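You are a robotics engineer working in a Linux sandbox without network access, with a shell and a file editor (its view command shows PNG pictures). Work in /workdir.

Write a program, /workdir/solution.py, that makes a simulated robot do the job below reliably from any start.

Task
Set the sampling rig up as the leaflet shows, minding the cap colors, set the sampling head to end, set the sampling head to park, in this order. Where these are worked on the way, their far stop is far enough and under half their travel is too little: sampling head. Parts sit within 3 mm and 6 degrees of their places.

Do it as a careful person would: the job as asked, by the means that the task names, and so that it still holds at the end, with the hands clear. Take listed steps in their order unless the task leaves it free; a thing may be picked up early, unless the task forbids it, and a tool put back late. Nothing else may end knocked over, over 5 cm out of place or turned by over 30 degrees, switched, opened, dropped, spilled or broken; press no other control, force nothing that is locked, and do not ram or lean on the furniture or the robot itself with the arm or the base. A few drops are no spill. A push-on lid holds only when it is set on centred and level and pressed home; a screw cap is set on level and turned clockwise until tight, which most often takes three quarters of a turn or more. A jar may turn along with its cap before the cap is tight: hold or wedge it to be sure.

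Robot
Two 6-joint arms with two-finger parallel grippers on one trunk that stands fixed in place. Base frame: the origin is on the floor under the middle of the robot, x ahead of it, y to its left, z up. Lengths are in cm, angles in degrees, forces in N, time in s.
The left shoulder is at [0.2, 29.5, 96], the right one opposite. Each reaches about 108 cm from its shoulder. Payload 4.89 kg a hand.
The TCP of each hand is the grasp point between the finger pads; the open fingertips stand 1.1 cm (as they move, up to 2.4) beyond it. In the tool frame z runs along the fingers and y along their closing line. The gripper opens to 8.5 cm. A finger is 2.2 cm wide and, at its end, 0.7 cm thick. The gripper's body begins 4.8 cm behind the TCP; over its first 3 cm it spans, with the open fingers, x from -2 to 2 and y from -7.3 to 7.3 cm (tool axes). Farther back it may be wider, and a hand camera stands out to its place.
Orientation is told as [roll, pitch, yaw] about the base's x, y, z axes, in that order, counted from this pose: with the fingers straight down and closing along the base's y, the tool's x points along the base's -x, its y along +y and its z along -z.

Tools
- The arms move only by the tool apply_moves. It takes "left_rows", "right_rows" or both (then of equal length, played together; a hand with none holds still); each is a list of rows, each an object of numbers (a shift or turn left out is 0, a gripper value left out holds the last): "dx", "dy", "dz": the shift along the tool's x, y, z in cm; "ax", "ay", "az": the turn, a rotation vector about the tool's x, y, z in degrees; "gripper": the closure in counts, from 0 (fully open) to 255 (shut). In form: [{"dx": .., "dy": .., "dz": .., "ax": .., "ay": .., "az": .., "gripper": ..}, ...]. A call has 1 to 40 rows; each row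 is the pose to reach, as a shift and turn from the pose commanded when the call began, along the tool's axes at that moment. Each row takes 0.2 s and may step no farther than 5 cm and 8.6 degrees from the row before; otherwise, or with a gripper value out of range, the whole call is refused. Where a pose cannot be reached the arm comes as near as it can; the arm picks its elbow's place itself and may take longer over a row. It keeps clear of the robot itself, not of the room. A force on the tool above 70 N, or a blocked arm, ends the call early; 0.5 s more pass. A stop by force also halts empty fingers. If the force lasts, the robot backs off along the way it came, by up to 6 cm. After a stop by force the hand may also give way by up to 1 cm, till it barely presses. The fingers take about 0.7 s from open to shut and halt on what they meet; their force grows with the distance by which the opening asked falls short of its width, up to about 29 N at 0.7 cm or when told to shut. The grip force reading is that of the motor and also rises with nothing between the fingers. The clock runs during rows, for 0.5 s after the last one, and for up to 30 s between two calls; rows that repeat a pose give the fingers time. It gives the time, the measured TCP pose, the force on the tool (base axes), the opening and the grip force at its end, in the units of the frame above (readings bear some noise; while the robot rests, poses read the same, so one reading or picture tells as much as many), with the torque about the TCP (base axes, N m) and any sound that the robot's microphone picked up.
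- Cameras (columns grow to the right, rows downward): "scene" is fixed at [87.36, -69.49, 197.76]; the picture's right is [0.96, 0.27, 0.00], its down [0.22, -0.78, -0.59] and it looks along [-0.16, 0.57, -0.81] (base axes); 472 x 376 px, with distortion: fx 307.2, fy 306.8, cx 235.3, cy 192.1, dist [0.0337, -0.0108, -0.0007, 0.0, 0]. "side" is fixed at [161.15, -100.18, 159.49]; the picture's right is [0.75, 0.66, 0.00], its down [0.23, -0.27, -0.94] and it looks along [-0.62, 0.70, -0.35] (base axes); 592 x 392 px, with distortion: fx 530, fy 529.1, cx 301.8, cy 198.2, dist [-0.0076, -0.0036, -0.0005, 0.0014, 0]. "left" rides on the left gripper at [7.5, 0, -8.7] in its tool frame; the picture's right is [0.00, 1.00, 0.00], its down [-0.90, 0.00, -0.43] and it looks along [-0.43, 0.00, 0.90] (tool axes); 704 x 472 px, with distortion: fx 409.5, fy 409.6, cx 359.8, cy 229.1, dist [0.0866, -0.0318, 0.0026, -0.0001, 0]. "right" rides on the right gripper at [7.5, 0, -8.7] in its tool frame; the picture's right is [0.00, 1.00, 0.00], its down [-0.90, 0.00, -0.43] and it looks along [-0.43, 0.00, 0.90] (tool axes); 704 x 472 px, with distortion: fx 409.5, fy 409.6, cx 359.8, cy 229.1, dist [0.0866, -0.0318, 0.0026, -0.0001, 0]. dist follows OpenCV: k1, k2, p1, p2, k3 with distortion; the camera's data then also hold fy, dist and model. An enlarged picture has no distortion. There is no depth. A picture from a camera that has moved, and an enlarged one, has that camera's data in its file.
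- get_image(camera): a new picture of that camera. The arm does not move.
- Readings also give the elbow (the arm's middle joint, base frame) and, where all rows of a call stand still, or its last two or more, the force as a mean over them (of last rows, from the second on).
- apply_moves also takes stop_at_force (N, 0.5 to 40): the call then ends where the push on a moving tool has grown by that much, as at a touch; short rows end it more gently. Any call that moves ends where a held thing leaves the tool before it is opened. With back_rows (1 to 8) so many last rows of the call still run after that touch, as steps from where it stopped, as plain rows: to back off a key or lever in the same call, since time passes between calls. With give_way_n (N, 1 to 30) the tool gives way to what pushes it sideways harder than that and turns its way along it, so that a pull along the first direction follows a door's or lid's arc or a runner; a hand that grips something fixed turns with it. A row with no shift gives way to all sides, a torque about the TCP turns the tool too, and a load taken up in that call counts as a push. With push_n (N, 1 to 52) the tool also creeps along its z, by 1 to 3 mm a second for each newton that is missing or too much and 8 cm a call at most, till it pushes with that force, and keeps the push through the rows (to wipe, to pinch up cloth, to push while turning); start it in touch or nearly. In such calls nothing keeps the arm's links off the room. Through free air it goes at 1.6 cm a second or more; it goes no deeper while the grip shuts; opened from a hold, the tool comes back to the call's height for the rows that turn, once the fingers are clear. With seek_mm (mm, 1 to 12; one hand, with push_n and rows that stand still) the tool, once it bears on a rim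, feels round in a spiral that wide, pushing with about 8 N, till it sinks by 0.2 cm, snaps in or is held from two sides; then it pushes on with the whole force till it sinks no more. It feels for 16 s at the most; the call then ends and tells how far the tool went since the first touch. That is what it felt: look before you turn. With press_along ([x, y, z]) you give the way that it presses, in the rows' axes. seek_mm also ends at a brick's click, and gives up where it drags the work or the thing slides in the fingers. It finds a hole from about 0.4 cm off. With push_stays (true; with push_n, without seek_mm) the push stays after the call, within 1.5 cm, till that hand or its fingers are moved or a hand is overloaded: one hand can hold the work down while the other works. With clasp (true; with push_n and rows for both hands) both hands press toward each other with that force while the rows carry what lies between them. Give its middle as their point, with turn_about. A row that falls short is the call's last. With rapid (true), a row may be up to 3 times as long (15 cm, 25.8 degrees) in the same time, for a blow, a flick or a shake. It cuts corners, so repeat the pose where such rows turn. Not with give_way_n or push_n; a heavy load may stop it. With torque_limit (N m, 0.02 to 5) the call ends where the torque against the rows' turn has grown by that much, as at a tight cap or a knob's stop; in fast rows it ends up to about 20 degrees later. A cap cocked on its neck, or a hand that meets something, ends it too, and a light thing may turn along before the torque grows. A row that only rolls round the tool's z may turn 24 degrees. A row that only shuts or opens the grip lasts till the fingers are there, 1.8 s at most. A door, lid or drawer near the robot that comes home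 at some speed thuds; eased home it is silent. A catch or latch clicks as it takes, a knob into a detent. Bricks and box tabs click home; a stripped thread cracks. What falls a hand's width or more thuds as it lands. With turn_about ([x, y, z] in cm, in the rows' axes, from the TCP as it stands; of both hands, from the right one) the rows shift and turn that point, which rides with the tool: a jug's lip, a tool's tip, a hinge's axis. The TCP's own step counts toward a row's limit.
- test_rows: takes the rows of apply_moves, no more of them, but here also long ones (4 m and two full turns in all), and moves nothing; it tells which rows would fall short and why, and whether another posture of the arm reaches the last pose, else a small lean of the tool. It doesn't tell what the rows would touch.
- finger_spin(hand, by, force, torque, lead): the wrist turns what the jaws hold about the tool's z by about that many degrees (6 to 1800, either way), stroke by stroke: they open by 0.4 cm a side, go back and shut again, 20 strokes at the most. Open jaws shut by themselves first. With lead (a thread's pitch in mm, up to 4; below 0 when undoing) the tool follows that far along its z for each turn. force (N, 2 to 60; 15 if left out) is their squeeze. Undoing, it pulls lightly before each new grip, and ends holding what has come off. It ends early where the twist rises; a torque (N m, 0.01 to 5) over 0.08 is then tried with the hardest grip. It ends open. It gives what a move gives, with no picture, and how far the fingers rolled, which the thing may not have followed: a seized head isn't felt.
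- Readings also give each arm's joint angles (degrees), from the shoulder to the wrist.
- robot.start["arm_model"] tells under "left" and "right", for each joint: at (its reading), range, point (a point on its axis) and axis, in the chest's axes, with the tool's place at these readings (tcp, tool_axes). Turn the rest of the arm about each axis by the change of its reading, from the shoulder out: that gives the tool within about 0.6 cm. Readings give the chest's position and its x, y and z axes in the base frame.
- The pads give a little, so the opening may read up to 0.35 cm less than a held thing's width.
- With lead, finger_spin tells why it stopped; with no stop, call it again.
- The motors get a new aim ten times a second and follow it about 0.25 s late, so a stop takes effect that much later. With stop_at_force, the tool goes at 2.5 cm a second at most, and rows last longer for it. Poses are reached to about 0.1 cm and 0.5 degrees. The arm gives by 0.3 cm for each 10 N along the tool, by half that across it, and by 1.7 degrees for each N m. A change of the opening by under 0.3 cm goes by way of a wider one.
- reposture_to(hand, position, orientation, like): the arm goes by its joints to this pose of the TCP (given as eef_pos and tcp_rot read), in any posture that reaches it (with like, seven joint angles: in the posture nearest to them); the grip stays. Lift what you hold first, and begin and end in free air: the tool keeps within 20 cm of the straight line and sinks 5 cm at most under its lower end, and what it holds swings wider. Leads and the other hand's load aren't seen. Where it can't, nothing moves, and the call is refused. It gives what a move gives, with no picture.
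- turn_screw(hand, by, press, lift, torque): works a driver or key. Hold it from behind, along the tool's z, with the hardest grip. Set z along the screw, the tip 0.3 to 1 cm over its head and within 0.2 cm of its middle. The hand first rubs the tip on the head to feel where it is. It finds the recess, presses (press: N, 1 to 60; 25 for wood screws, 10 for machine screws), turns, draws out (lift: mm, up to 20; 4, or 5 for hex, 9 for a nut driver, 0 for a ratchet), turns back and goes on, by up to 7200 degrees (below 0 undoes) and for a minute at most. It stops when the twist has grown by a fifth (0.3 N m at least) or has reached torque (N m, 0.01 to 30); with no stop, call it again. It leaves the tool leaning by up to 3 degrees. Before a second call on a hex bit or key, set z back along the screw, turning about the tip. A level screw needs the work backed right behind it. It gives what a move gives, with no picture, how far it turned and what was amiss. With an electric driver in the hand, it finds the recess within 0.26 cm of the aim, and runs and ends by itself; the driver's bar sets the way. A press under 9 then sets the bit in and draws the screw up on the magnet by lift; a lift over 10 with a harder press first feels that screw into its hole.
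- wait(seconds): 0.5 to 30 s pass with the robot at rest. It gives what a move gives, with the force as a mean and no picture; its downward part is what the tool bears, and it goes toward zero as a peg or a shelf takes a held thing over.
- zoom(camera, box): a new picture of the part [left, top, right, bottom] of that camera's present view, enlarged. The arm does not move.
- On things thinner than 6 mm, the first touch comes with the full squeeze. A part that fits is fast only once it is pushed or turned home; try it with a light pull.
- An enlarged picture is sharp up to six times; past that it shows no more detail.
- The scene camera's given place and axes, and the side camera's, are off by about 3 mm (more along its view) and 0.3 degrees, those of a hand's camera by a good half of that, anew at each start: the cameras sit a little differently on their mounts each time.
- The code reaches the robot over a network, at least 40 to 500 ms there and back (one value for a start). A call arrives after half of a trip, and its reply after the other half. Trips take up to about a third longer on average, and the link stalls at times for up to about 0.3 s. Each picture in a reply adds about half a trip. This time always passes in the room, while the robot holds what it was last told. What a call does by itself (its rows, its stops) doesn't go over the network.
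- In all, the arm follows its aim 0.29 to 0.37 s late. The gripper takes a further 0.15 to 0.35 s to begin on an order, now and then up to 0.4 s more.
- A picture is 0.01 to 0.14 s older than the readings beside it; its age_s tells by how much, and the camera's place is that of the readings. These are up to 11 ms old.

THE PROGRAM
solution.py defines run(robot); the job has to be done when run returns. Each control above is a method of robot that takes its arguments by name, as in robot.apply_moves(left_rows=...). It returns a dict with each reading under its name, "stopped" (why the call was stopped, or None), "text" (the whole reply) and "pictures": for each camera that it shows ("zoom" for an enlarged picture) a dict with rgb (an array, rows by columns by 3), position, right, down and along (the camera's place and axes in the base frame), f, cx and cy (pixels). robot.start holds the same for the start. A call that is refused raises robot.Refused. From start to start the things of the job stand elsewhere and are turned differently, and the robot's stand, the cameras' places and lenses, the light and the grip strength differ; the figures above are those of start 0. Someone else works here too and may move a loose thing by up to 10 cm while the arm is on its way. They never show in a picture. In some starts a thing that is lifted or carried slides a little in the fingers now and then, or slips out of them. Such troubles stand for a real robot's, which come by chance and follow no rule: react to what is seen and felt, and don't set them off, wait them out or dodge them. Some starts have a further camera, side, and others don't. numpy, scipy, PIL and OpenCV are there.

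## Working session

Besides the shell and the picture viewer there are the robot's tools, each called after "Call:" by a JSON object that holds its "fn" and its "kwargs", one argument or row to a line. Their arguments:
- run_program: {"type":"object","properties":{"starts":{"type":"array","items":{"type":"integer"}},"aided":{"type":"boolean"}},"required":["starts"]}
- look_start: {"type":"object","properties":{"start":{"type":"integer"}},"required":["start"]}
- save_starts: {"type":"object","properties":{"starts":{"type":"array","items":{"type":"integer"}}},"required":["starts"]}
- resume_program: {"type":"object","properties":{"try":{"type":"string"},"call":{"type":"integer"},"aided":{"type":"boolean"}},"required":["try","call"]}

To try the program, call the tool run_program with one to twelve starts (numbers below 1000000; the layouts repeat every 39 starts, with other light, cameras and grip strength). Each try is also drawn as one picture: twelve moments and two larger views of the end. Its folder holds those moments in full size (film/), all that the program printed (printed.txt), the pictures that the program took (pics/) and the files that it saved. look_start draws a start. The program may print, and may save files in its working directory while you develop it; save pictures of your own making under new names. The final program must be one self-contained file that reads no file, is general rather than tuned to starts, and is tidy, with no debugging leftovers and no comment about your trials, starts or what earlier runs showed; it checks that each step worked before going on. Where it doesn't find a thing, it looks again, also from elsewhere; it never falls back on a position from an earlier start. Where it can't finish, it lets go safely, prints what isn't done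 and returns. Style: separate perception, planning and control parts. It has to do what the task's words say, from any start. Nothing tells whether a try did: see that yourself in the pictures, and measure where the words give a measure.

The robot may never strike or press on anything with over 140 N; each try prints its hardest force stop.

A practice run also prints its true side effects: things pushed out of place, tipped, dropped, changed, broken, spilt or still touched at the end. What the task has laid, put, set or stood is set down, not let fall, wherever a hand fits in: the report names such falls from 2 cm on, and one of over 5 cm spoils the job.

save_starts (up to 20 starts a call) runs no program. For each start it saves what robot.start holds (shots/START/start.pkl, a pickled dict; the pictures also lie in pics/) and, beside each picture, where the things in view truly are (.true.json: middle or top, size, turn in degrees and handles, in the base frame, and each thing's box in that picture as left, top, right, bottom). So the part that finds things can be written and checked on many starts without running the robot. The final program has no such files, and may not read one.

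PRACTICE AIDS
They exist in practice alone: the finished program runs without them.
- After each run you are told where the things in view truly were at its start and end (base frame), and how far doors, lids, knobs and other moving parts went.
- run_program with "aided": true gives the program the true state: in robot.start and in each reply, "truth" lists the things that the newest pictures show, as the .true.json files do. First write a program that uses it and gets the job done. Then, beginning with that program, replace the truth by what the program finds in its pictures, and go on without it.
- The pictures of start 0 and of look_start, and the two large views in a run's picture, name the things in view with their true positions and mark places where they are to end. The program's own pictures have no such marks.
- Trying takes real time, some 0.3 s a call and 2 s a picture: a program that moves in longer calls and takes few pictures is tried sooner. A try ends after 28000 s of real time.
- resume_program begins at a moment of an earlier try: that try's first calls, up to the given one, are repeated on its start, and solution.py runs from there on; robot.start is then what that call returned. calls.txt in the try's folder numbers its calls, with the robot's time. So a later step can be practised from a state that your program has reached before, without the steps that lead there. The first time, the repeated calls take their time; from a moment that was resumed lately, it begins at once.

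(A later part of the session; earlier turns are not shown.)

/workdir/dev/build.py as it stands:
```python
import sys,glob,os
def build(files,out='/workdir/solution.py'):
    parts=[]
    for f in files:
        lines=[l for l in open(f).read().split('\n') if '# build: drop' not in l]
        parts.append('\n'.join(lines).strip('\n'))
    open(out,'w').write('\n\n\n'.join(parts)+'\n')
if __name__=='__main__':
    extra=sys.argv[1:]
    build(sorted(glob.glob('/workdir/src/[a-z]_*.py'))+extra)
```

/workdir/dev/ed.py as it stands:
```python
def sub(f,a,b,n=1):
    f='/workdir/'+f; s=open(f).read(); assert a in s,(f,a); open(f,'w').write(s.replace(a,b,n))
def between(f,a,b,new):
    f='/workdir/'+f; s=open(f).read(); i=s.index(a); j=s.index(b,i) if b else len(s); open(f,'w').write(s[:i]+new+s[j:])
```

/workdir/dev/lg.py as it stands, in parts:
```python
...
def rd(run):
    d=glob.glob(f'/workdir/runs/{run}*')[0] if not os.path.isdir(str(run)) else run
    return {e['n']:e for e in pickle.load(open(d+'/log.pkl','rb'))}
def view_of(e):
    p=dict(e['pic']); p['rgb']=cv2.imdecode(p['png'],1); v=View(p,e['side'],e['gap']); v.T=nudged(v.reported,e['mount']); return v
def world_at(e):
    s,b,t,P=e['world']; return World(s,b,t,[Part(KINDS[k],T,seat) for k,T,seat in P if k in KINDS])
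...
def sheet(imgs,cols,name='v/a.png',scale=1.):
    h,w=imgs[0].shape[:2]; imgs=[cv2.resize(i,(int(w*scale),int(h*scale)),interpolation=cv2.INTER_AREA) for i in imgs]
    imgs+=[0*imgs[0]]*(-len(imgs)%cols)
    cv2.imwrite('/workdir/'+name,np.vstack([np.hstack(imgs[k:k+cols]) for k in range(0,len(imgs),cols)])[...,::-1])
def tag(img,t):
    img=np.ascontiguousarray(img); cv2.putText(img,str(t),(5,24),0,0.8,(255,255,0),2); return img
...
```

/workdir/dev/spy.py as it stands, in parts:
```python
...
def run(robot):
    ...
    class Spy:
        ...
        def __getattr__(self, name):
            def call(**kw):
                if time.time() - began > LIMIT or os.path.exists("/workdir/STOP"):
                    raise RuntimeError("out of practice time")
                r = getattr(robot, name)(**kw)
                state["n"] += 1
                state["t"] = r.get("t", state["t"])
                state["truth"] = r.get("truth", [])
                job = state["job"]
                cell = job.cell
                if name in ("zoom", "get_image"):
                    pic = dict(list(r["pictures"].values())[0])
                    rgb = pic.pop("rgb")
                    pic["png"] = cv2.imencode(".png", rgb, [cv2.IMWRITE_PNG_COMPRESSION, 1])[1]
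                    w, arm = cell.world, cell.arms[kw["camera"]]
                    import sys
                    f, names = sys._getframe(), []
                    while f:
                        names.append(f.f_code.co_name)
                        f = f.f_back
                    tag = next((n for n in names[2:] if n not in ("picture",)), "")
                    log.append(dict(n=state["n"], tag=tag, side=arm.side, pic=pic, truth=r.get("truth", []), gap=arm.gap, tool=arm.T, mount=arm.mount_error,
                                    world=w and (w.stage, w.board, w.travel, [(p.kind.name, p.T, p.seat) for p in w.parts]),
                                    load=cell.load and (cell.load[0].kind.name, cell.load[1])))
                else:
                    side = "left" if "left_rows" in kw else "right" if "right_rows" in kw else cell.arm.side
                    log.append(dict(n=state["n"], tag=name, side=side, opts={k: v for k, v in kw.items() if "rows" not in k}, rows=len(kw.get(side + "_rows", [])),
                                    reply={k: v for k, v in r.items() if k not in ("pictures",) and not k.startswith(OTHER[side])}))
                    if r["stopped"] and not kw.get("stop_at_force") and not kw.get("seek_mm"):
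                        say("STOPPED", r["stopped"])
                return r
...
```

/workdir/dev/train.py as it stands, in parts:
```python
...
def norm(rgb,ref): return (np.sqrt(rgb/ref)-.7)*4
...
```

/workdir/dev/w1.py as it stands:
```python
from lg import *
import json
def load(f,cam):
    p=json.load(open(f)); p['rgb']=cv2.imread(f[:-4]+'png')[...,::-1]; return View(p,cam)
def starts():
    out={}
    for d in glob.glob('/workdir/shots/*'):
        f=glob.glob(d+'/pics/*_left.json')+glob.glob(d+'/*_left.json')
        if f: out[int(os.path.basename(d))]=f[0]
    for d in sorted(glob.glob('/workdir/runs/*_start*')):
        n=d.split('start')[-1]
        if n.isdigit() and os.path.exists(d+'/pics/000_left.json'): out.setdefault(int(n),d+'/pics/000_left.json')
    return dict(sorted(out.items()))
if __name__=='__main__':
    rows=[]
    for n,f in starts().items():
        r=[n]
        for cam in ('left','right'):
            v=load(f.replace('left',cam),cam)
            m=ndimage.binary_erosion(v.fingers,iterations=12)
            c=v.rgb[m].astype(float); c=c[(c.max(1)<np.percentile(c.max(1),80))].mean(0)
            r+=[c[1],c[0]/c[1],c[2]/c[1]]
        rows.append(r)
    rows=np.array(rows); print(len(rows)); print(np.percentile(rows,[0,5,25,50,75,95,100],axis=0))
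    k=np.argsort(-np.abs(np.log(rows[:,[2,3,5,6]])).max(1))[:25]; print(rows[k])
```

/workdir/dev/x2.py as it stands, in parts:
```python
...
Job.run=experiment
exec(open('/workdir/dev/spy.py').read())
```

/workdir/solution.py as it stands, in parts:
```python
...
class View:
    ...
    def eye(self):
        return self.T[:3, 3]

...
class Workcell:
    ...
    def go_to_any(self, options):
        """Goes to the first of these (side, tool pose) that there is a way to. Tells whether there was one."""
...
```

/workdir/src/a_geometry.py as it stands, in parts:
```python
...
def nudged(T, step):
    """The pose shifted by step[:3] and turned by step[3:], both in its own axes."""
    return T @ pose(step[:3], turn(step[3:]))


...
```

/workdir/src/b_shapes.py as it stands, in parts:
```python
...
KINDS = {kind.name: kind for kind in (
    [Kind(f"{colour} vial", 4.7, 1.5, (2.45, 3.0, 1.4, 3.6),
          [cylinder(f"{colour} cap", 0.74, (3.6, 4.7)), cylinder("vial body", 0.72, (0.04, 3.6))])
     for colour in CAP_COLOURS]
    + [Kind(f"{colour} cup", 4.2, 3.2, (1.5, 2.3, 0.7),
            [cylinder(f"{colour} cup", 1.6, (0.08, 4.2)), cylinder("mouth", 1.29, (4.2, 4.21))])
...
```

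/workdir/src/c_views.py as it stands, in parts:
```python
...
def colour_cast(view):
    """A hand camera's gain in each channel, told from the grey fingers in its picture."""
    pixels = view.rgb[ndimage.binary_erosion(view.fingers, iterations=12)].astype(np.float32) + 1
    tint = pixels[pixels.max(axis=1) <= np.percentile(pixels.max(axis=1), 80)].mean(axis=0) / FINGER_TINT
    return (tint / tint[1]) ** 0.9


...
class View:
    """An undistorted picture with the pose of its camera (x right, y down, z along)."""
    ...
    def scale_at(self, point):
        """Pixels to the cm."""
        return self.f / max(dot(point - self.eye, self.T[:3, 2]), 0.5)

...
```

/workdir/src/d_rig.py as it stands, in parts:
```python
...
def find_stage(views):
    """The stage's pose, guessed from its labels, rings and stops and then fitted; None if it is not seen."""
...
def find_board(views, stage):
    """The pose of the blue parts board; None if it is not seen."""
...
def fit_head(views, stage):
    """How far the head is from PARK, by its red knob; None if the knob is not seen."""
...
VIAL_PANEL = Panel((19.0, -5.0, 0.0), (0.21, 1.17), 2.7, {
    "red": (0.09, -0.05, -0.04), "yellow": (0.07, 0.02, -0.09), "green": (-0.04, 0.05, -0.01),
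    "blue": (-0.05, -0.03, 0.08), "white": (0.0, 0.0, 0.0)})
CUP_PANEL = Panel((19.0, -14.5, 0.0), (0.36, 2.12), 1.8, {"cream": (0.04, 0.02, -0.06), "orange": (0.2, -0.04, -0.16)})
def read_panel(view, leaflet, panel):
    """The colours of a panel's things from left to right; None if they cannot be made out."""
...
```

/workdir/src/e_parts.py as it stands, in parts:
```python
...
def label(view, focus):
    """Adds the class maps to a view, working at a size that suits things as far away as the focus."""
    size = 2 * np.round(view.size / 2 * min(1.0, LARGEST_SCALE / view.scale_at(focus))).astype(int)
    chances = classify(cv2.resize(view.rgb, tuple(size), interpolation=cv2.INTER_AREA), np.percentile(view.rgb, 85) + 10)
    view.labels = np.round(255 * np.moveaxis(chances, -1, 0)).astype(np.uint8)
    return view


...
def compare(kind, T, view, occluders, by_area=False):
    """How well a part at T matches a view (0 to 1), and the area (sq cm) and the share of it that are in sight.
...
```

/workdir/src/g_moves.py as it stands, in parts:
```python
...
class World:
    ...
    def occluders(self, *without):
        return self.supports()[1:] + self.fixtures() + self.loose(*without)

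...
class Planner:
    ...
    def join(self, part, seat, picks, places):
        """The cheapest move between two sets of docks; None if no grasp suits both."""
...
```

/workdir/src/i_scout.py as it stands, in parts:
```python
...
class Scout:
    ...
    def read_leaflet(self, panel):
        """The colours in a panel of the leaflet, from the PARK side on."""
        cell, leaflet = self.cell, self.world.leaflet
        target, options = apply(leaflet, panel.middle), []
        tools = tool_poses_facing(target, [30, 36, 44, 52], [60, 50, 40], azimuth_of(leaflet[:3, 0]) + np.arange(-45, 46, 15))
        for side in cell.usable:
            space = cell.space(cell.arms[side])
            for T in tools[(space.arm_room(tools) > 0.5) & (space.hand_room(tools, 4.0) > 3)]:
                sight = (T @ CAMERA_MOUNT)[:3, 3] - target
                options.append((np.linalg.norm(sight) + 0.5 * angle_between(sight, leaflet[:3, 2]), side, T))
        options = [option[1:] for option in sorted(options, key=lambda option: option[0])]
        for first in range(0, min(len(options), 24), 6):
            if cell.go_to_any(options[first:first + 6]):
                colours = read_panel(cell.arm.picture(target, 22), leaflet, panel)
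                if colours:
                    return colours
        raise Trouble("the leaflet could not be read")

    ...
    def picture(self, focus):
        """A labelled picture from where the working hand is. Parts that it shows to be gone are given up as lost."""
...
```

View /workdir/v/a.png

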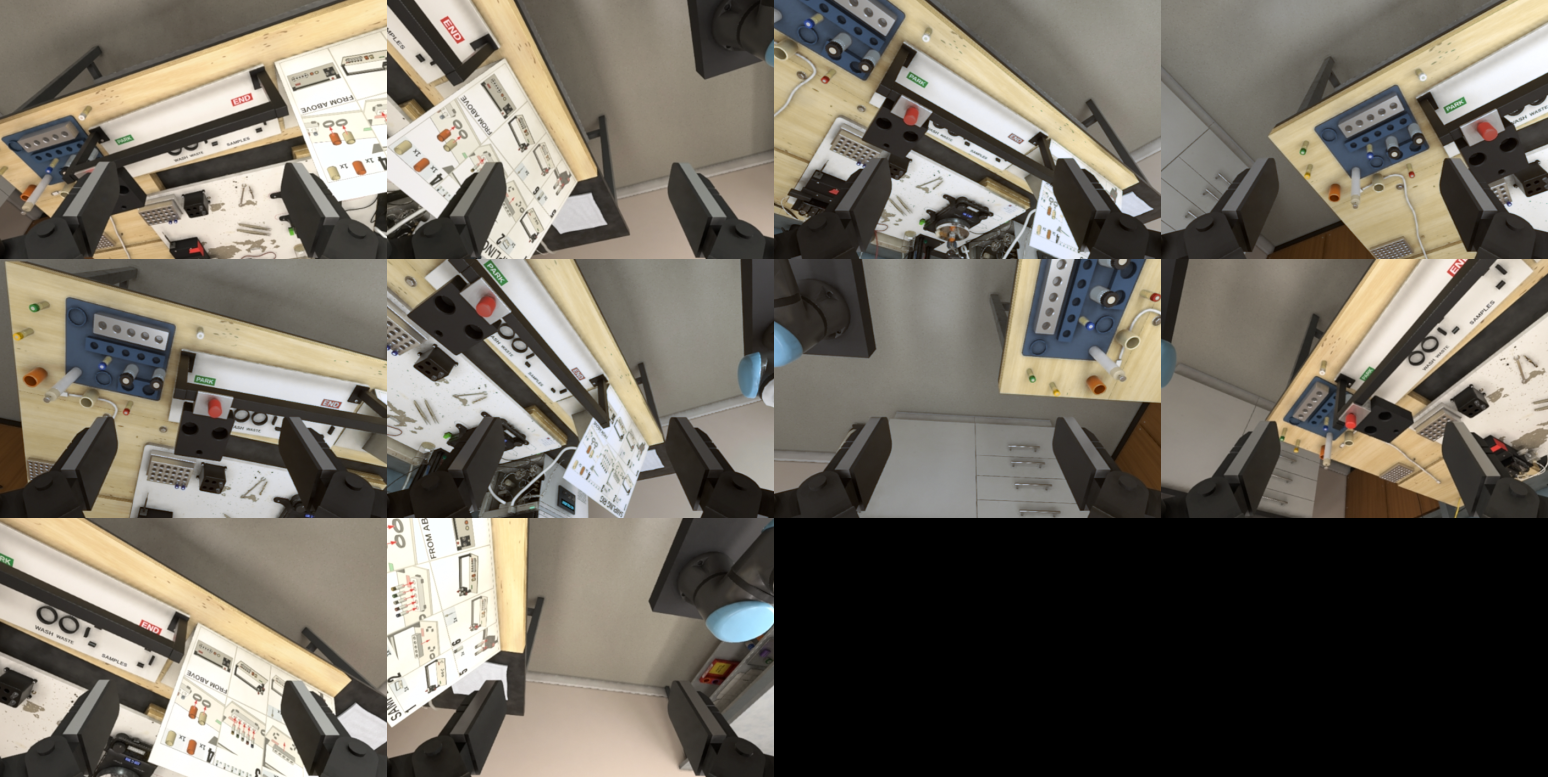

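```bash
cd /workdir/dev; cat > w3.py <<'E'
from lg import *
import json,multiprocessing as mp
CASTS=dict(raw=None,wb=(1,1,1),red=(1.35,.87,.65),blue=(.7,.92,1.35),green=(.85,1.25,.85),mag=(1.2,.8,1.2))
def tinted(rgb,c): return rgb if c is None else np.clip(rgb*np.array(c),0,255).astype('u1')
def one(d):
    L=rd(d); rng=np.random.default_rng(0); out={}
    pics=[e for e in L.values() if 'pic' in e]
    good=[e for e in pics if e['world'] and len(e['world'][3])>=11 and not e['load'] and e['tag'] in('study','confirm','inspect')]
    good=[good[k] for k in rng.choice(len(good),14,replace=False)]
    for name,c in CASTS.items():
        cast={}
        for s in ('left','right'):
            p=json.load(open(f'{d}/pics/000_{s}.json')); p['rgb']=tinted(cv2.imread(f'{d}/pics/000_{s}.png')[...,::-1],c); cast[s]=1. if c is None else colour_cast(View(p,s))
        def vw(e):
            p=dict(e['pic']); p['rgb']=tinted(cv2.imdecode(p['png'],1),c); v=View(p,e['side'],e['gap'],cast[e['side']]); v.T=nudged(v.reported,e['mount']); return v
        V=[vw(e) for e in pics if e['tag']=='find_rig']; w=world_at(good[0])
        s=find_stage(V); b=None if s is None else find_board(V,s)
        rig=s is not None and b is not None and np.linalg.norm(s[:3,3]-w.stage[:3,3])<1.2 and np.linalg.norm(b[:3,3]-w.board[:3,3])<1.5
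        lf=[e for e in pics if e['tag']=='read_leaflet']
        reads=[read_panel(vw(lf[0]),w.leaflet,VIAL_PANEL),read_panel(vw(lf[-1]),w.leaflet,CUP_PANEL)]
        reads=''.join('-' if r is None else 'y' if r==t else 'X' for r,t in zip(reads,(['blue','red','white','green','yellow'],['cream','orange'])))
        hd=fit_head([vw(e) for e in pics if e['tag']=='find_head'][:2],w.stage)
        M=[]
        for e in good:
            v=vw(e); w=world_at(e); dd=v.T[:3,2]; label(v,v.eye+dd*(v.eye[2]-93)/max(-dd[2],.3))
            for p in w.parts:
                m,a,sh=compare(p.kind,p.T,v,w.occluders(p))
                if a>.7*p.kind.width**2 and v.scale_at(p.middle)>11: M.append((p.kind.name,m))
        out[name]=(rig,reads,hd,M)
    return os.path.basename(d),out
if __name__=='__main__':
    R=mp.Pool(2).map(one,sorted(glob.glob('/workdir/runs/022_*')))
    for n,o in R: print(n,' | '.join(f"{k} {int(r)} {rd_} {h if h is None else round(h,2)} {np.mean([m for _,m in M]):.3f}" for k,(r,rd_,h,M) in o.items()))
    for kind in KINDS:
        print(f'{kind:12}',' | '.join('%s %.2f %.2f'%(k,np.mean(a:=[m for n,o in R for q,m in o[k][3] if q==kind] or [0]),np.mean(np.array(a)<.4)) for k in CASTS))
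E
time python3 w3.py
```

```text
022_start119 raw 1 yy -0.05 0.816 | wb 1 yy -0.04 0.811 | red 1 yy -0.04 0.808 | blue 1 yy -0.05 0.800 | green 1 yy -0.05 0.810 | mag 1 yy -0.04 0.812
022_start151 raw 1 yy -0.02 0.825 | wb 1 yy -0.02 0.825 | red 1 yy -0.02 0.821 | blue 1 yy -0.02 0.818 | green 1 yy -0.02 0.800 | mag 1 yy -0.02 0.823
022_start158 raw 1 yy -0.08 0.810 | wb 1 yy -0.08 0.806 | red 1 yy -0.1 0.799 | blue 1 yy -0.09 0.796 | green 1 yy -0.09 0.790 | mag 1 yy -0.09 0.798
022_start160 raw 1 yy 0.03 0.827 | wb 1 yy 0.04 0.825 | red 1 yy 0.04 0.828 | blue 1 yy 0.04 0.820 | green 1 yy 0.04 0.825 | mag 1 yy 0.04 0.825
022_start165 raw 1 yy -0.03 0.814 | wb 1 yy -0.03 0.815 | red 1 yy -0.05 0.800 | blue 1 yy -0.03 0.809 | green 1 yy -0.04 0.804 | mag 1 yy -0.04 0.812
022_start166 raw 1 yy -0.04 0.762 | wb 1 yy -0.04 0.764 | red 1 yy -0.05 0.759 | blue 1 yy -0.04 0.758 | green 1 yy -0.04 0.758 | mag 1 yy -0.04 0.762
022_start169 raw 1 yy 0.03 0.832 | wb 1 yy 0.03 0.830 | red 1 yy 0.03 0.830 | blue 1 yy 0.03 0.822 | green 1 yy 0.03 0.829 | mag 1 yy 0.03 0.828
022_start173 raw 1 yy -0.05 0.823 | wb 1 yy -0.05 0.824 | red 1 yy -0.06 0.818 | blue 1 yy -0.04 0.814 | green 1 yy -0.05 0.819 | mag 1 yy -0.05 0.820
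022_start174 raw 1 -y 0.0 0.828 | wb 1 -y 0.0 0.823 | red 1 -y 0.0 0.823 | blue 1 yy 0.0 0.817 | green 1 yy 0.0 0.823 | mag 1 -y 0.0 0.822
022_start178 raw 1 yy -0.05 0.837 | wb 1 yy -0.05 0.835 | red 1 yy -0.05 0.829 | blue 1 yy -0.05 0.819 | green 1 yy -0.05 0.823 | mag 1 yy -0.05 0.830
022_start186 raw 1 yy 0.02 0.786 | wb 1 yy 0.03 0.785 | red 1 yy 0.04 0.774 | blue 1 yy 0.02 0.776 | green 1 yy 0.03 0.761 | mag 1 yy 0.04 0.771
022_start190 raw 1 yy 0.01 0.808 | wb 1 yy 0.01 0.807 | red 1 yy 0.01 0.787 | blue 1 yy 0.01 0.795 | green 1 yy 0.01 0.767 | mag 1 yy 0.01 0.782
red vial     raw 0.80 0.02 | wb 0.80 0.02 | red 0.80 0.02 | blue 0.79 0.02 | green 0.79 0.02 | mag 0.80 0.02
yellow vial  raw 0.82 0.02 | wb 0.82 0.02 | red 0.81 0.02 | blue 0.81 0.02 | green 0.82 0.02 | mag 0.81 0.02
green vial   raw 0.83 0.00 | wb 0.83 0.00 | red 0.82 0.02 | blue 0.83 0.00 | green 0.83 0.00 | mag 0.82 0.00
blue vial    raw 0.79 0.00 | wb 0.79 0.00 | red 0.78 0.00 | blue 0.78 0.00 | green 0.78 0.04 | mag 0.79 0.02
white vial   raw 0.81 0.01 | wb 0.81 0.01 | red 0.80 0.01 | blue 0.79 0.03 | green 0.76 0.03 | mag 0.80 0.03
cream cup    raw 0.85 0.02 | wb 0.85 0.02 | red 0.85 0.02 | blue 0.85 0.02 | green 0.84 0.02 | mag 0.85 0.02
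orange cup   raw 0.85 0.02 | wb 0.85 0.02 | red 0.84 0.02 | blue 0.84 0.02 | green 0.84 0.02 | mag 0.85 0.02
rinse vial   raw 0.82 0.01 | wb 0.81 0.01 | red 0.81 0.02 | blue 0.81 0.01 | green 0.81 0.01 | mag 0.81 0.03
block        raw 0.83 0.00 | wb 0.84 0.00 | red 0.83 0.00 | blue 0.84 0.00 | green 0.82 0.00 | mag 0.83 0.00
syringe      raw 0.73 0.05 | wb 0.73 0.03 | red 0.72 0.05 | blue 0.71 0.06 | green 0.71 0.06 | mag 0.72 0.06
real	6m37.545s
user	10m16.880s
sys	0m51.750s
```

```bash
cd /workdir/dev; cat > w4.py <<'E'
from w1 import *
rows=[]; S=starts()
for n,f in S.items():
    for k,cam in enumerate(('left','right')):
        raw=cv2.imread(f.replace('left',cam)[:-4]+'png')[...,::-1]; g=raw.astype('f4').mean(-1)
        fl=g[20:100,250:450]; noise=(fl-cv2.GaussianBlur(fl,(0,0),1.5)).std()/fl.mean()
        a=np.hypot(cv2.Sobel(g,-1,1,0),cv2.Sobel(g,-1,0,1)); b=cv2.GaussianBlur(g,(0,0),2); b=np.hypot(cv2.Sobel(b,-1,1,0),cv2.Sobel(b,-1,0,1))
        sharp=np.percentile(a,99.5)/np.percentile(b,99.5)
        rows.append([n,k,np.percentile(raw,85),(raw.min(-1)>250).mean()*100,noise*100,sharp,np.percentile(g,2)])
rows=np.array(rows); print(np.percentile(rows[:,2:],[0,1,5,25,50,75,95,99,100],axis=0))
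out=[]
for c,sg,name in ((2,1,'dark'),(3,-1,'bright'),(4,-1,'noise'),(5,1,'blur')):
    k=np.argsort(sg*rows[:,c])[:6]; print(name,[(int(r[0]),int(r[1]),round(r[c],2)) for r in rows[k]])
    for r in rows[k[:3]]:
        cam=('left','right')[int(r[1])]; out.append(tag(cv2.imread(S[int(r[0])].replace('left',cam)[:-4]+'png')[...,::-1],f'{name} {int(r[0])} {cam}'))
sheet(out,4,scale=.55)
E
python3 w4.py
```

```text
[[105.     0.     0.57   1.75  12.67]
 [130.44   0.     0.59   1.8   19.33]
 [143.55   0.     0.63   1.87  21.33]
 [166.     0.     0.77   2.11  25.  ]
 [185.     0.     0.9    2.3   27.67]
 [202.     0.01   1.1    2.49  30.67]
 [225.45   3.53   1.63   2.76  35.  ]
 [245.12   6.93   2.03   2.9   39.3 ]
 [254.    12.6    2.28   2.97  44.67]]
dark [(4, 1, np.float64(105.0)), (5035, 1, np.float64(121.0)), (65, 1, np.float64(127.0)), (5031, 1, np.float64(130.0)), (160, 1, np.float64(130.0)), (45, 1, np.float64(134.0))]
bright [(5047, 0, np.float64(12.6)), (5051, 0, np.float64(8.54)), (113, 0, np.float64(7.77)), (5017, 0, np.float64(7.77)), (94, 0, np.float64(6.99)), (1171, 1, np.float64(6.41))]
noise [(96, 0, np.float64(2.28)), (1170, 1, np.float64(2.2)), (5013, 1, np.float64(2.15)), (58, 0, np.float64(2.13)), (33, 0, np.float64(2.03)), (24, 1, np.float64(1.98))]
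blur [(5011, 1, np.float64(1.75)), (5, 1, np.float64(1.79)), (160, 1, np.float64(1.8)), (108, 1, np.float64(1.8)), (9, 1, np.float64(1.8)), (23, 1, np.float64(1.81))]
```

View /workdir/v/a.png

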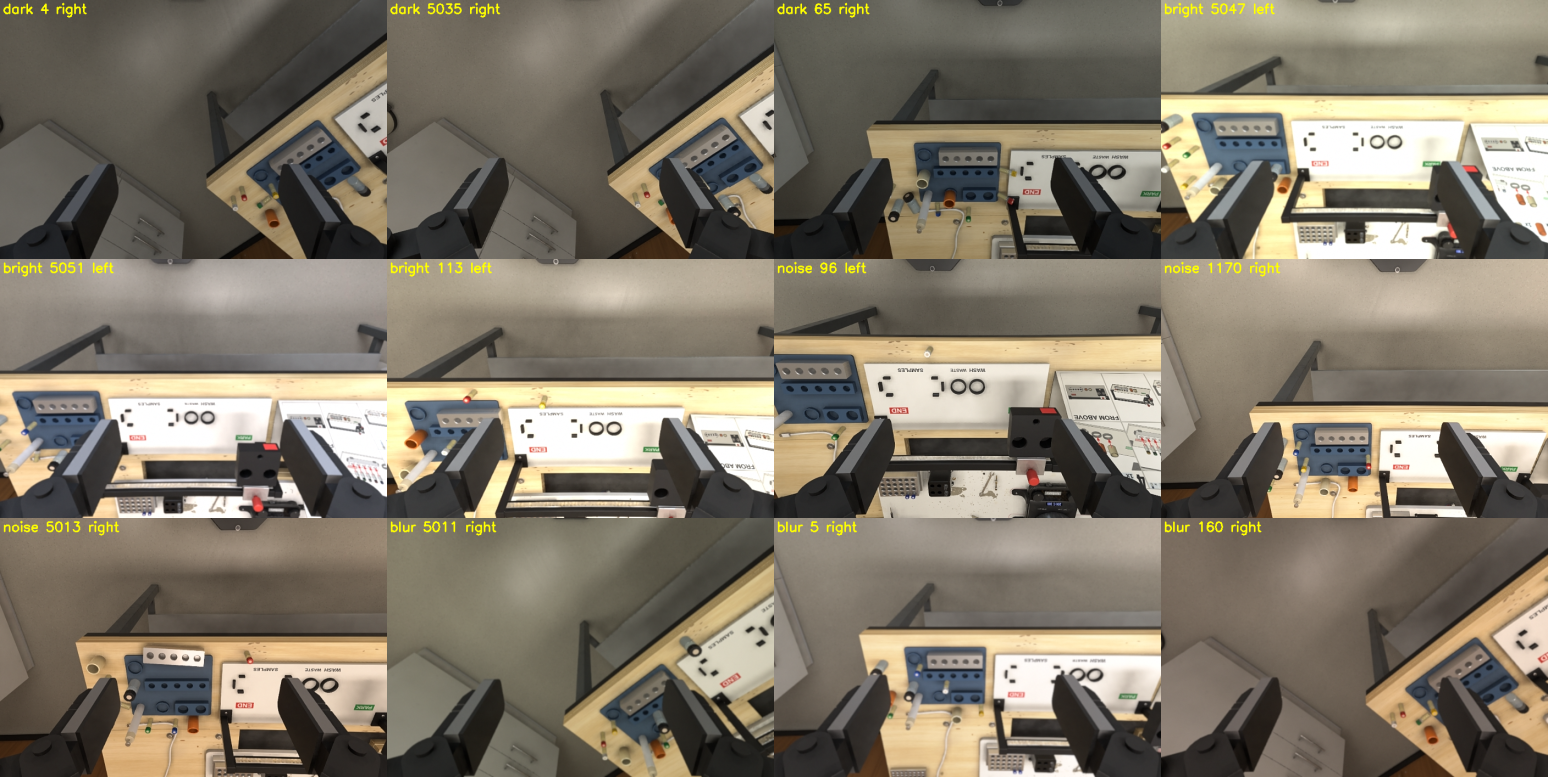

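```bash
cd /workdir/dev; python3 - <<'E'
from ed import *
sub('src/i_scout.py','''        options = [option[1:] for option in sorted(options, key=lambda option: option[0])]
        for first in range(0, min(len(options), 24), 6):
            if cell.go_to_any(options[first:first + 6]):
                colours = read_panel(cell.arm.picture(target, 22), leaflet, panel)
                if colours:
                    return colours
''','''        failures = Counter()
        for _ in range(8):
            options.sort(key=lambda option: option[0] + 8 * failures[option[1]])
            best, options = options[:6], options[6:]
            if cell.go_to_any(option[1:] for option in best):
                colours = read_panel(cell.arm.picture(target, 22), leaflet, panel)
                if colours:
                    return colours
                failures[cell.arm.side] += 1
''')
sub('dev/lg.py',"v=View(p,e['side'],e['gap']);","v=View(p,e['side'],e['gap'],e.get('cast',1.));")
sub('dev/spy.py',"mount=arm.mount_error,","mount=arm.mount_error, cast=arm.cast,")
E
cd ..; python3 dev/build.py dev/spy.py; python3 -c "import ast;ast.parse(open('solution.py').read())"; cat dev/tr.sh
```

```text
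for d in runs/$1*; do echo "== ${d##*start}"; grep "PRINT [TSW]\|] lose\|False\|missing \['\|STOPPED" $d/notes.txt | grep -v "study .* False\|sank and" | cut -c1-140 | awk '{k=$0; sub(/^\[[^]]*\] /,"",k); if (c[k]++<2) print}' | head -${2:-10}; done
```

Call:
{"fn": "run_program", "kwargs": {
  "starts": [1184,5001,5047,5051,5011,5013,5014,5035],
  "aided": true
}}

```text
start 1184: the program ran to its end; ended at 974 s after 348 calls; force stops 0; side effects: none; picture: runs/027_start1184/film.png
truly, at the start (base frame, cm): sampling rig stage middle [71.0, 2.7, 99.4], turned 93.0 degrees; five-well block middle [60.7, -31.7, 92.6], turned -90.0 degrees; green-capped screening vial middle [60.2, -50.0, 93.0], turned 63.0 degrees; white-capped screening vial middle [57.3, -17.8, 93.0], turned 168.0 degrees; yellow-capped screening vial middle [66.9, -53.5, 93.0], turned -19.0 degrees; red-capped screening vial middle [79.9, -30.1, 93.0], turned -52.0 degrees; blue-capped screening vial middle [68.9, -36.3, 93.6], turned -68.0 degrees; black-capped rinse vial middle [70.1, -30.7, 94.4], turned -115.0 degrees; black-capped rinse vial middle [69.5, -24.3, 94.4], turned -150.0 degrees; cream wash cup middle [79.7, -39.5, 92.8], turned 134.0 degrees; orange waste cup middle [77.0, -51.8, 92.8], turned -107.0 degrees; sampling syringe middle [74.1, -43.3, 97.8], turned -90.0 degrees; sampling head middle [71.2, -13.5, 106.9], slid to 0.0 (shut 0.0, open 32.4)
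truly, at the end (base frame, cm): sampling rig stage middle [71.0, 2.7, 99.4], turned 93.0 degrees; five-well block middle [74.4, 14.7, 93.4], turned -87.0 degrees; green-capped screening vial middle [74.3, 17.6, 95.0], turned 6.0 degrees; white-capped screening vial middle [74.4, 14.8, 95.0], turned -159.0 degrees; yellow-capped screening vial middle [74.1, 20.5, 95.0], turned -47.0 degrees; red-capped screening vial middle [74.5, 11.8, 95.0], turned 46.0 degrees; blue-capped screening vial middle [74.7, 8.9, 95.0], turned 151.0 degrees; black-capped rinse vial middle [70.8, -16.3, 108.8], turned -73.0 degrees; black-capped rinse vial middle [70.5, -10.8, 108.8], turned 132.0 degrees; cream wash cup middle [75.3, -2.0, 94.2], turned 90.0 degrees; orange waste cup middle [75.1, 2.7, 94.2], turned -48.0 degrees; sampling syringe middle [75.8, -13.3, 104.7], turned 13.0 degrees; sampling head middle [71.2, -13.5, 106.9], slid to 0.0 (shut 0.0, open 32.4)
truly, parts that move: sampling head slides from 0 (shut) to 324 (open) mm: 0 at the start, 0 to 324 on the way, 0 at the end; stir knob turns from 0 (shut) to 270 (open) degrees: 0 at the start, 0 to 0 on the way, 0 at the end; hotplate power switch turns from -12 (shut) to 12 (open) degrees: 12 at the start, 12 to 12 on the way, 12 at the end
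Done: the rig is set up, and its head has been at END and is back at PARK.
348 calls 108 pictures 130 s cpu 1218 s real

start 5001: the program ran to its end; ended at 912 s after 351 calls; force stops 0; side effects: none; picture: runs/027_start5001/film.png
truly, at the start (base frame, cm): sampling rig stage middle [69.5, 17.5, 99.4], turned -90.0 degrees; five-well block middle [61.9, -16.4, 92.6], turned -91.0 degrees; green-capped screening vial middle [71.2, -18.4, 93.6], turned 108.0 degrees; white-capped screening vial middle [56.3, -38.6, 93.0], turned -5.0 degrees; yellow-capped screening vial middle [55.4, -12.9, 93.0], turned 31.0 degrees; red-capped screening vial middle [56.3, 4.9, 93.0], turned 161.0 degrees; blue-capped screening vial middle [60.0, -38.4, 93.0], turned 152.0 degrees; black-capped rinse vial middle [55.8, -1.8, 93.8], turned -153.0 degrees; black-capped rinse vial middle [66.4, -29.5, 94.4], turned -84.0 degrees; cream wash cup middle [68.2, -35.1, 92.8], turned 146.0 degrees; orange waste cup middle [76.1, -35.0, 92.8], turned -61.0 degrees; sampling syringe middle [75.2, -28.2, 97.8], turned -91.0 degrees; sampling head middle [70.2, 33.7, 106.9], slid to 0.0 (shut 0.0, open 32.4)
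truly, at the end (base frame, cm): sampling rig stage middle [69.5, 17.5, 99.4], turned -90.0 degrees; five-well block middle [65.5, 5.7, 93.4], turned -90.0 degrees; green-capped screening vial middle [65.5, 2.8, 95.0], turned 167.0 degrees; white-capped screening vial middle [65.5, 5.7, 95.0], turned 55.0 degrees; yellow-capped screening vial middle [65.5, 0.0, 95.0], turned 90.0 degrees; red-capped screening vial middle [65.5, 8.7, 95.0], turned -138.0 degrees; blue-capped screening vial middle [65.5, 11.6, 95.0], turned 153.0 degrees; black-capped rinse vial middle [70.7, 30.9, 108.8], turned -83.0 degrees; black-capped rinse vial middle [70.7, 36.5, 108.8], turned 177.0 degrees; cream wash cup middle [65.5, 22.5, 94.2], turned -134.0 degrees; orange waste cup middle [65.4, 17.7, 94.2], turned -132.0 degrees; sampling syringe middle [65.5, 33.7, 104.7], turned -41.0 degrees; sampling head middle [70.2, 33.7, 106.9], slid to -0.0 (shut 0.0, open 32.4)
truly, parts that move: sampling head slides from 0 (shut) to 324 (open) mm: 0 at the start, 0 to 324 on the way, -0 at the end; stir knob turns from 0 (shut) to 270 (open) degrees: 0 at the start, 0 to 0 on the way, 0 at the end; heat knob turns from 0 (shut) to 270 (open) degrees: 0 at the start, 0 to 0 on the way, 0 at the end; hotplate power switch turns from -12 (shut) to 12 (open) degrees: 12 at the start, 12 to 12 on the way, 12 at the end
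Done: the rig is set up, and its head has been at END and is back at PARK.
351 calls 108 pictures 128 s cpu 1189 s real

start 5047: the program ran to its end; ended at 958 s after 369 calls; force stops 0; side effects: none; picture: runs/027_start5047/film.png
truly, at the start (base frame, cm): sampling rig stage middle [64.5, 17.5, 99.4], turned -90.0 degrees; five-well block middle [55.7, -16.7, 92.6], turned -90.0 degrees; green-capped screening vial middle [63.0, -32.8, 93.0], turned 74.0 degrees; white-capped screening vial middle [67.4, -39.6, 93.0], turned 180.0 degrees; yellow-capped screening vial middle [73.3, -36.5, 93.0], turned 139.0 degrees; red-capped screening vial middle [60.2, -36.8, 93.0], turned 29.0 degrees; blue-capped screening vial middle [75.5, -23.9, 93.0], turned -8.0 degrees; black-capped rinse vial middle [69.1, -11.1, 94.4], turned -90.0 degrees; black-capped rinse vial middle [54.1, -35.0, 93.8], turned 19.0 degrees; cream wash cup middle [75.2, -28.7, 92.8], turned 3.0 degrees; orange waste cup middle [75.3, -9.7, 92.8], turned -173.0 degrees; sampling syringe middle [69.1, -28.3, 97.8], turned -90.0 degrees; sampling head middle [65.2, 33.7, 106.9], slid to 0.0 (shut 0.0, open 32.4)
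truly, at the end (base frame, cm): sampling rig stage middle [64.5, 17.5, 99.4], turned -90.0 degrees; five-well block middle [60.5, 5.7, 93.4], turned -90.0 degrees; green-capped screening vial middle [60.5, 2.8, 95.0], turned 138.0 degrees; white-capped screening vial middle [60.5, 5.8, 95.0], turned -119.0 degrees; yellow-capped screening vial middle [60.5, -0.1, 95.0], turned -160.0 degrees; red-capped screening vial middle [60.5, 8.7, 95.0], turned 89.0 degrees; blue-capped screening vial middle [60.6, 11.5, 95.0], turned -10.0 degrees; black-capped rinse vial middle [65.7, 30.9, 108.8], turned -30.0 degrees; black-capped rinse vial middle [65.8, 36.5, 108.8], turned 118.0 degrees; cream wash cup middle [60.5, 22.5, 94.2], turned -111.0 degrees; orange waste cup middle [60.6, 17.7, 94.2], turned -115.0 degrees; sampling syringe middle [60.5, 33.7, 104.7], turned -80.0 degrees; sampling head middle [65.2, 33.7, 106.9], slid to 0.0 (shut 0.0, open 32.4)
truly, parts that move: sampling head slides from 0 (shut) to 324 (open) mm: 0 at the start, 0 to 324 on the way, 0 at the end; hotplate power switch turns from -12 (shut) to 12 (open) degrees: 12 at the start, 12 to 12 on the way, 12 at the end; stir knob turns from 0 (shut) to 270 (open) degrees: 0 at the start, 0 to 0 on the way, 0 at the end
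Done: the rig is set up, and its head has been at END and is back at PARK.
369 calls 121 pictures 146 s cpu 1252 s real

start 5051: the program ran to its end; ended at 1271 s after 461 calls; force stops 0; side effects: none; picture: runs/027_start5051/film.png
truly, at the start (base frame, cm): sampling rig stage middle [69.5, 12.5, 99.4], turned -90.0 degrees; five-well block middle [60.7, -21.7, 92.6], turned -90.0 degrees; green-capped screening vial middle [74.4, -42.7, 93.0], turned -107.0 degrees; white-capped screening vial middle [79.1, -35.0, 92.1], turned 60.0 degrees; yellow-capped screening vial middle [73.8, -15.6, 93.6], turned -108.0 degrees; red-capped screening vial middle [70.7, -44.1, 93.0], turned 133.0 degrees; blue-capped screening vial middle [67.7, -32.7, 93.6], turned -136.0 degrees; black-capped rinse vial middle [79.6, -27.8, 93.8], turned 3.0 degrees; black-capped rinse vial middle [66.2, -41.5, 93.8], turned -71.0 degrees; cream wash cup middle [59.5, -42.3, 92.8], turned 111.0 degrees; orange waste cup middle [80.6, -21.9, 92.8], turned -31.0 degrees; sampling syringe middle [74.1, -33.3, 97.8], turned -90.0 degrees; sampling head middle [70.2, 28.7, 106.9], slid to 0.0 (shut 0.0, open 32.4)
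truly, at the end (base frame, cm): sampling rig stage middle [69.5, 12.5, 99.4], turned -90.0 degrees; five-well block middle [65.5, 0.7, 93.4], turned -90.0 degrees; green-capped screening vial middle [65.5, -2.1, 95.0], turned -107.0 degrees; white-capped screening vial middle [65.5, 0.8, 95.0], turned 53.0 degrees; yellow-capped screening vial middle [65.5, -5.0, 95.0], turned -48.0 degrees; red-capped screening vial middle [65.5, 3.7, 95.0], turned -167.0 degrees; blue-capped screening vial middle [65.5, 6.5, 95.0], turned -167.0 degrees; black-capped rinse vial middle [70.7, 31.5, 108.8], turned 102.0 degrees; black-capped rinse vial middle [70.7, 25.9, 108.8], turned 99.0 degrees; cream wash cup middle [65.5, 17.6, 94.2], turned 151.0 degrees; orange waste cup middle [65.5, 12.8, 94.2], turned -22.0 degrees; sampling syringe middle [65.5, 28.7, 104.7], turned -128.0 degrees; sampling head middle [70.2, 28.7, 106.9], slid to -0.0 (shut 0.0, open 32.4)
truly, parts that move: sampling head slides from 0 (shut) to 324 (open) mm: 0 at the start, 0 to 324 on the way, -0 at the end; stir knob turns from 0 (shut) to 270 (open) degrees: 0 at the start, 0 to 0 on the way, 0 at the end; hotplate power switch turns from -12 (shut) to 12 (open) degrees: 12 at the start, 12 to 12 on the way, 12 at the end
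Done: the rig is set up, and its head has been at END and is back at PARK.
461 calls 154 pictures 205 s cpu 1522 s real

start 5011: the program ran to its end; ended at 916 s after 341 calls; force stops 0; side effects: none; picture: runs/027_start5011/film.png
truly, at the start (base frame, cm): sampling rig stage middle [50.9, 54.5, 99.4], turned -45.0 degrees; five-well block middle [68.9, 24.1, 92.6], turned -45.0 degrees; green-capped screening vial middle [84.7, 31.0, 93.6], turned 176.0 degrees; white-capped screening vial middle [90.4, 13.7, 93.0], turned -176.0 degrees; yellow-capped screening vial middle [79.9, 16.0, 93.6], turned 137.0 degrees; red-capped screening vial middle [85.3, 13.2, 93.0], turned -28.0 degrees; blue-capped screening vial middle [77.5, 42.4, 93.0], turned 138.0 degrees; black-capped rinse vial middle [54.1, 32.5, 93.8], turned 138.0 degrees; black-capped rinse vial middle [77.1, 28.7, 94.4], turned 101.0 degrees; cream wash cup middle [92.4, 20.2, 92.8], turned -37.0 degrees; orange waste cup middle [89.0, 29.7, 93.1], turned 131.0 degrees; sampling syringe middle [86.5, 25.3, 97.8], turned -45.0 degrees; sampling head middle [39.9, 66.4, 106.9], slid to 0.0 (shut 0.0, open 32.4)
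truly, at the end (base frame, cm): sampling rig stage middle [50.9, 54.5, 99.4], turned -45.0 degrees; five-well block middle [56.4, 43.3, 93.4], turned -45.0 degrees; green-capped screening vial middle [58.4, 41.3, 95.0], turned 161.0 degrees; white-capped screening vial middle [56.4, 43.3, 95.0], turned 89.0 degrees; yellow-capped screening vial middle [60.5, 39.2, 95.0], turned -157.0 degrees; red-capped screening vial middle [54.4, 45.3, 95.0], turned -153.0 degrees; blue-capped screening vial middle [52.2, 47.4, 95.0], turned -8.0 degrees; black-capped rinse vial middle [42.3, 64.8, 108.8], turned -147.0 degrees; black-capped rinse vial middle [38.3, 68.8, 108.8], turned 126.0 degrees; cream wash cup middle [44.6, 55.2, 94.2], turned 37.0 degrees; orange waste cup middle [47.9, 51.8, 94.2], turned 108.0 degrees; sampling syringe middle [36.6, 63.1, 104.7], turned -74.0 degrees; sampling head middle [39.9, 66.4, 106.9], slid to 0.0 (shut 0.0, open 32.4); rig leaflet middle [19.0, 88.0, 104.0], turned -46.0 degrees
truly, parts that move: sampling head slides from 0 (shut) to 324 (open) mm: 0 at the start, 0 to 324 on the way, 0 at the end; hotplate power switch turns from -12 (shut) to 12 (open) degrees: 12 at the start, 12 to 12 on the way, 12 at the end; stir knob turns from 0 (shut) to 270 (open) degrees: 0 at the start, 0 to 0 on the way, 0 at the end
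Done: the rig is set up, and its head has been at END and is back at PARK.
341 calls 108 pictures 122 s cpu 1162 s real

start 5013: the program ran to its end; ended at 1041 s after 384 calls; force stops 0; side effects: none; picture: runs/027_start5013/film.png
truly, at the start (base frame, cm): sampling rig stage middle [64.5, 7.5, 99.4], turned -90.0 degrees; five-well block middle [51.9, -27.9, 92.5], turned -94.0 degrees; green-capped screening vial middle [74.4, -36.0, 93.0], turned 134.0 degrees; white-capped screening vial middle [68.3, -43.4, 91.4], turned -26.0 degrees; yellow-capped screening vial middle [59.1, -46.0, 93.0], turned -116.0 degrees; red-capped screening vial middle [51.9, -9.3, 93.0], turned -92.0 degrees; blue-capped screening vial middle [74.7, -28.5, 93.0], turned -163.0 degrees; black-capped rinse vial middle [70.6, -45.8, 93.8], turned 51.0 degrees; black-capped rinse vial middle [60.8, -38.9, 94.4], turned 96.0 degrees; cream wash cup middle [54.2, -47.5, 92.8], turned 152.0 degrees; orange waste cup middle [74.0, -23.3, 93.1], turned 25.0 degrees; sampling syringe middle [69.1, -38.3, 97.8], turned -90.0 degrees; sampling head middle [65.2, 23.7, 106.9], slid to 0.0 (shut 0.0, open 32.4)
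truly, at the end (base frame, cm): sampling rig stage middle [64.5, 7.5, 99.4], turned -90.0 degrees; five-well block middle [60.5, -4.4, 93.4], turned 90.0 degrees; green-capped screening vial middle [60.5, -7.3, 95.0], turned -166.0 degrees; white-capped screening vial middle [60.4, -4.3, 95.0], turned 70.0 degrees; yellow-capped screening vial middle [60.5, -10.2, 95.0], turned -56.0 degrees; red-capped screening vial middle [60.4, -1.5, 95.0], turned -33.0 degrees; blue-capped screening vial middle [60.5, 1.5, 95.0], turned -165.0 degrees; black-capped rinse vial middle [65.7, 20.8, 108.8], turned 79.0 degrees; black-capped rinse vial middle [65.7, 26.5, 108.8], turned 145.0 degrees; cream wash cup middle [60.4, 12.5, 94.2], turned -168.0 degrees; orange waste cup middle [60.5, 7.7, 94.2], turned 71.0 degrees; sampling syringe middle [60.5, 23.7, 104.7], turned 51.0 degrees; sampling head middle [65.2, 23.7, 106.9], slid to -0.0 (shut 0.0, open 32.4)
truly, parts that move: sampling head slides from 0 (shut) to 324 (open) mm: 0 at the start, 0 to 324 on the way, -0 at the end; stir knob turns from 0 (shut) to 270 (open) degrees: 0 at the start, 0 to 0 on the way, 0 at the end; hotplate power switch turns from -12 (shut) to 12 (open) degrees: 12 at the start, 12 to 12 on the way, 12 at the end
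Done: the rig is set up, and its head has been at END and is back at PARK.
384 calls 117 pictures 150 s cpu 1306 s real

start 5014: the program ran to its end; ended at 1068 s after 367 calls; force stops 0; side effects: none; picture: runs/027_start5014/film.png
truly, at the start (base frame, cm): sampling rig stage middle [54.5, 17.5, 99.4], turned -90.0 degrees; five-well block middle [45.7, -16.7, 92.6], turned -90.0 degrees; green-capped screening vial middle [58.9, -19.4, 93.6], turned -176.0 degrees; white-capped screening vial middle [65.3, -8.4, 91.4], turned 90.0 degrees; yellow-capped screening vial middle [55.9, -19.9, 93.6], turned -38.0 degrees; red-capped screening vial middle [41.7, 5.2, 93.0], turned 53.0 degrees; blue-capped screening vial middle [51.3, -39.3, 93.0], turned -167.0 degrees; black-capped rinse vial middle [54.6, -29.6, 94.4], turned -96.0 degrees; black-capped rinse vial middle [46.0, -37.0, 93.8], turned -44.0 degrees; cream wash cup middle [45.9, -28.4, 93.4], turned -90.0 degrees; orange waste cup middle [57.0, -36.2, 92.8], turned -55.0 degrees; sampling syringe middle [59.1, -28.3, 97.8], turned -90.0 degrees; sampling head middle [55.2, 33.7, 106.9], slid to 0.0 (shut 0.0, open 32.4)
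truly, at the end (base frame, cm): sampling rig stage middle [54.5, 17.5, 99.4], turned -90.0 degrees; five-well block middle [50.5, 5.7, 93.4], turned -90.0 degrees; green-capped screening vial middle [50.5, 2.7, 95.0], turned -115.0 degrees; white-capped screening vial middle [50.5, 5.6, 95.0], turned -43.0 degrees; yellow-capped screening vial middle [50.6, -0.1, 95.0], turned 23.0 degrees; red-capped screening vial middle [50.5, 8.6, 95.0], turned 114.0 degrees; blue-capped screening vial middle [50.5, 11.5, 95.0], turned -167.0 degrees; black-capped rinse vial middle [55.7, 36.5, 108.8], turned -66.0 degrees; black-capped rinse vial middle [55.7, 30.9, 108.8], turned 95.0 degrees; cream wash cup middle [50.6, 22.5, 94.2], turned -50.0 degrees; orange waste cup middle [50.5, 17.6, 94.2], turned -54.0 degrees; sampling syringe middle [50.5, 33.7, 104.7], turned -80.0 degrees; sampling head middle [55.2, 33.7, 106.9], slid to 0.0 (shut 0.0, open 32.4)
truly, parts that move: sampling head slides from 0 (shut) to 324 (open) mm: 0 at the start, 0 to 324 on the way, 0 at the end; stir knob turns from 0 (shut) to 270 (open) degrees: 0 at the start, 0 to 0 on the way, 0 at the end; hotplate power switch turns from -12 (shut) to 12 (open) degrees: 12 at the start, 12 to 12 on the way, 12 at the end
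Done: the rig is set up, and its head has been at END and is back at PARK.
367 calls 116 pictures 161 s cpu 1310 s real

start 5035: the program ran to its end; ended at 1095 s after 425 calls; force stops 0; side effects: none; picture: runs/027_start5035/film.png
truly, at the start (base frame, cm): sampling rig stage middle [43.8, 61.5, 99.4], turned -45.0 degrees; five-well block middle [61.8, 31.1, 92.6], turned -45.0 degrees; green-capped screening vial middle [79.7, 25.1, 91.4], turned -130.0 degrees; white-capped screening vial middle [78.6, 16.0, 93.0], turned 130.0 degrees; yellow-capped screening vial middle [73.5, 26.2, 93.6], turned 72.0 degrees; red-capped screening vial middle [75.1, 18.2, 93.0], turned 74.0 degrees; blue-capped screening vial middle [39.7, 46.9, 93.0], turned -86.0 degrees; black-capped rinse vial middle [72.8, 49.3, 92.1], turned -42.0 degrees; black-capped rinse vial middle [79.3, 41.5, 93.8], turned -55.0 degrees; cream wash cup middle [72.6, 32.5, 93.4], turned 134.0 degrees; orange waste cup middle [84.5, 27.5, 92.8], turned -40.0 degrees; sampling syringe middle [79.5, 32.4, 97.8], turned -45.0 degrees; sampling head middle [32.8, 73.5, 106.9], slid to 0.0 (shut 0.0, open 32.4)
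truly, at the end (base frame, cm): sampling rig stage middle [43.8, 61.5, 99.4], turned -45.0 degrees; five-well block middle [49.4, 50.4, 93.4], turned -45.0 degrees; green-capped screening vial middle [51.4, 48.3, 95.0], turned 63.0 degrees; white-capped screening vial middle [49.4, 50.4, 95.0], turned -166.0 degrees; yellow-capped screening vial middle [53.5, 46.3, 95.0], turned 137.0 degrees; red-capped screening vial middle [47.3, 52.4, 95.0], turned 139.0 degrees; blue-capped screening vial middle [45.3, 54.4, 95.0], turned -84.0 degrees; black-capped rinse vial middle [31.2, 75.8, 108.8], turned -165.0 degrees; black-capped rinse vial middle [35.2, 71.9, 108.8], turned 10.0 degrees; cream wash cup middle [37.4, 62.2, 94.2], turned -93.0 degrees; orange waste cup middle [40.9, 58.9, 94.2], turned -15.0 degrees; sampling syringe middle [29.6, 70.2, 104.7], turned -90.0 degrees; sampling head middle [32.9, 73.4, 106.9], slid to 0.04 (shut 0.0, open 32.4); rig leaflet middle [11.6, 94.4, 104.0], turned -45.0 degrees
truly, parts that move: sampling head slides from 0 (shut) to 324 (open) mm: 0 at the start, 0 to 323.7 on the way, 0.4 at the end; stir knob turns from 0 (shut) to 270 (open) degrees: 0 at the start, 0 to 0 on the way, 0 at the end; hotplate power switch turns from -12 (shut) to 12 (open) degrees: 12 at the start, 12 to 12 on the way, 12 at the end; heat knob turns from 0 (shut) to 270 (open) degrees: 0 at the start, 0 to 0 on the way, 0 at the end
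Done: the rig is set up, and its head has been at END and is back at PARK.
425 calls 133 pictures 182 s cpu 1420 s real
```

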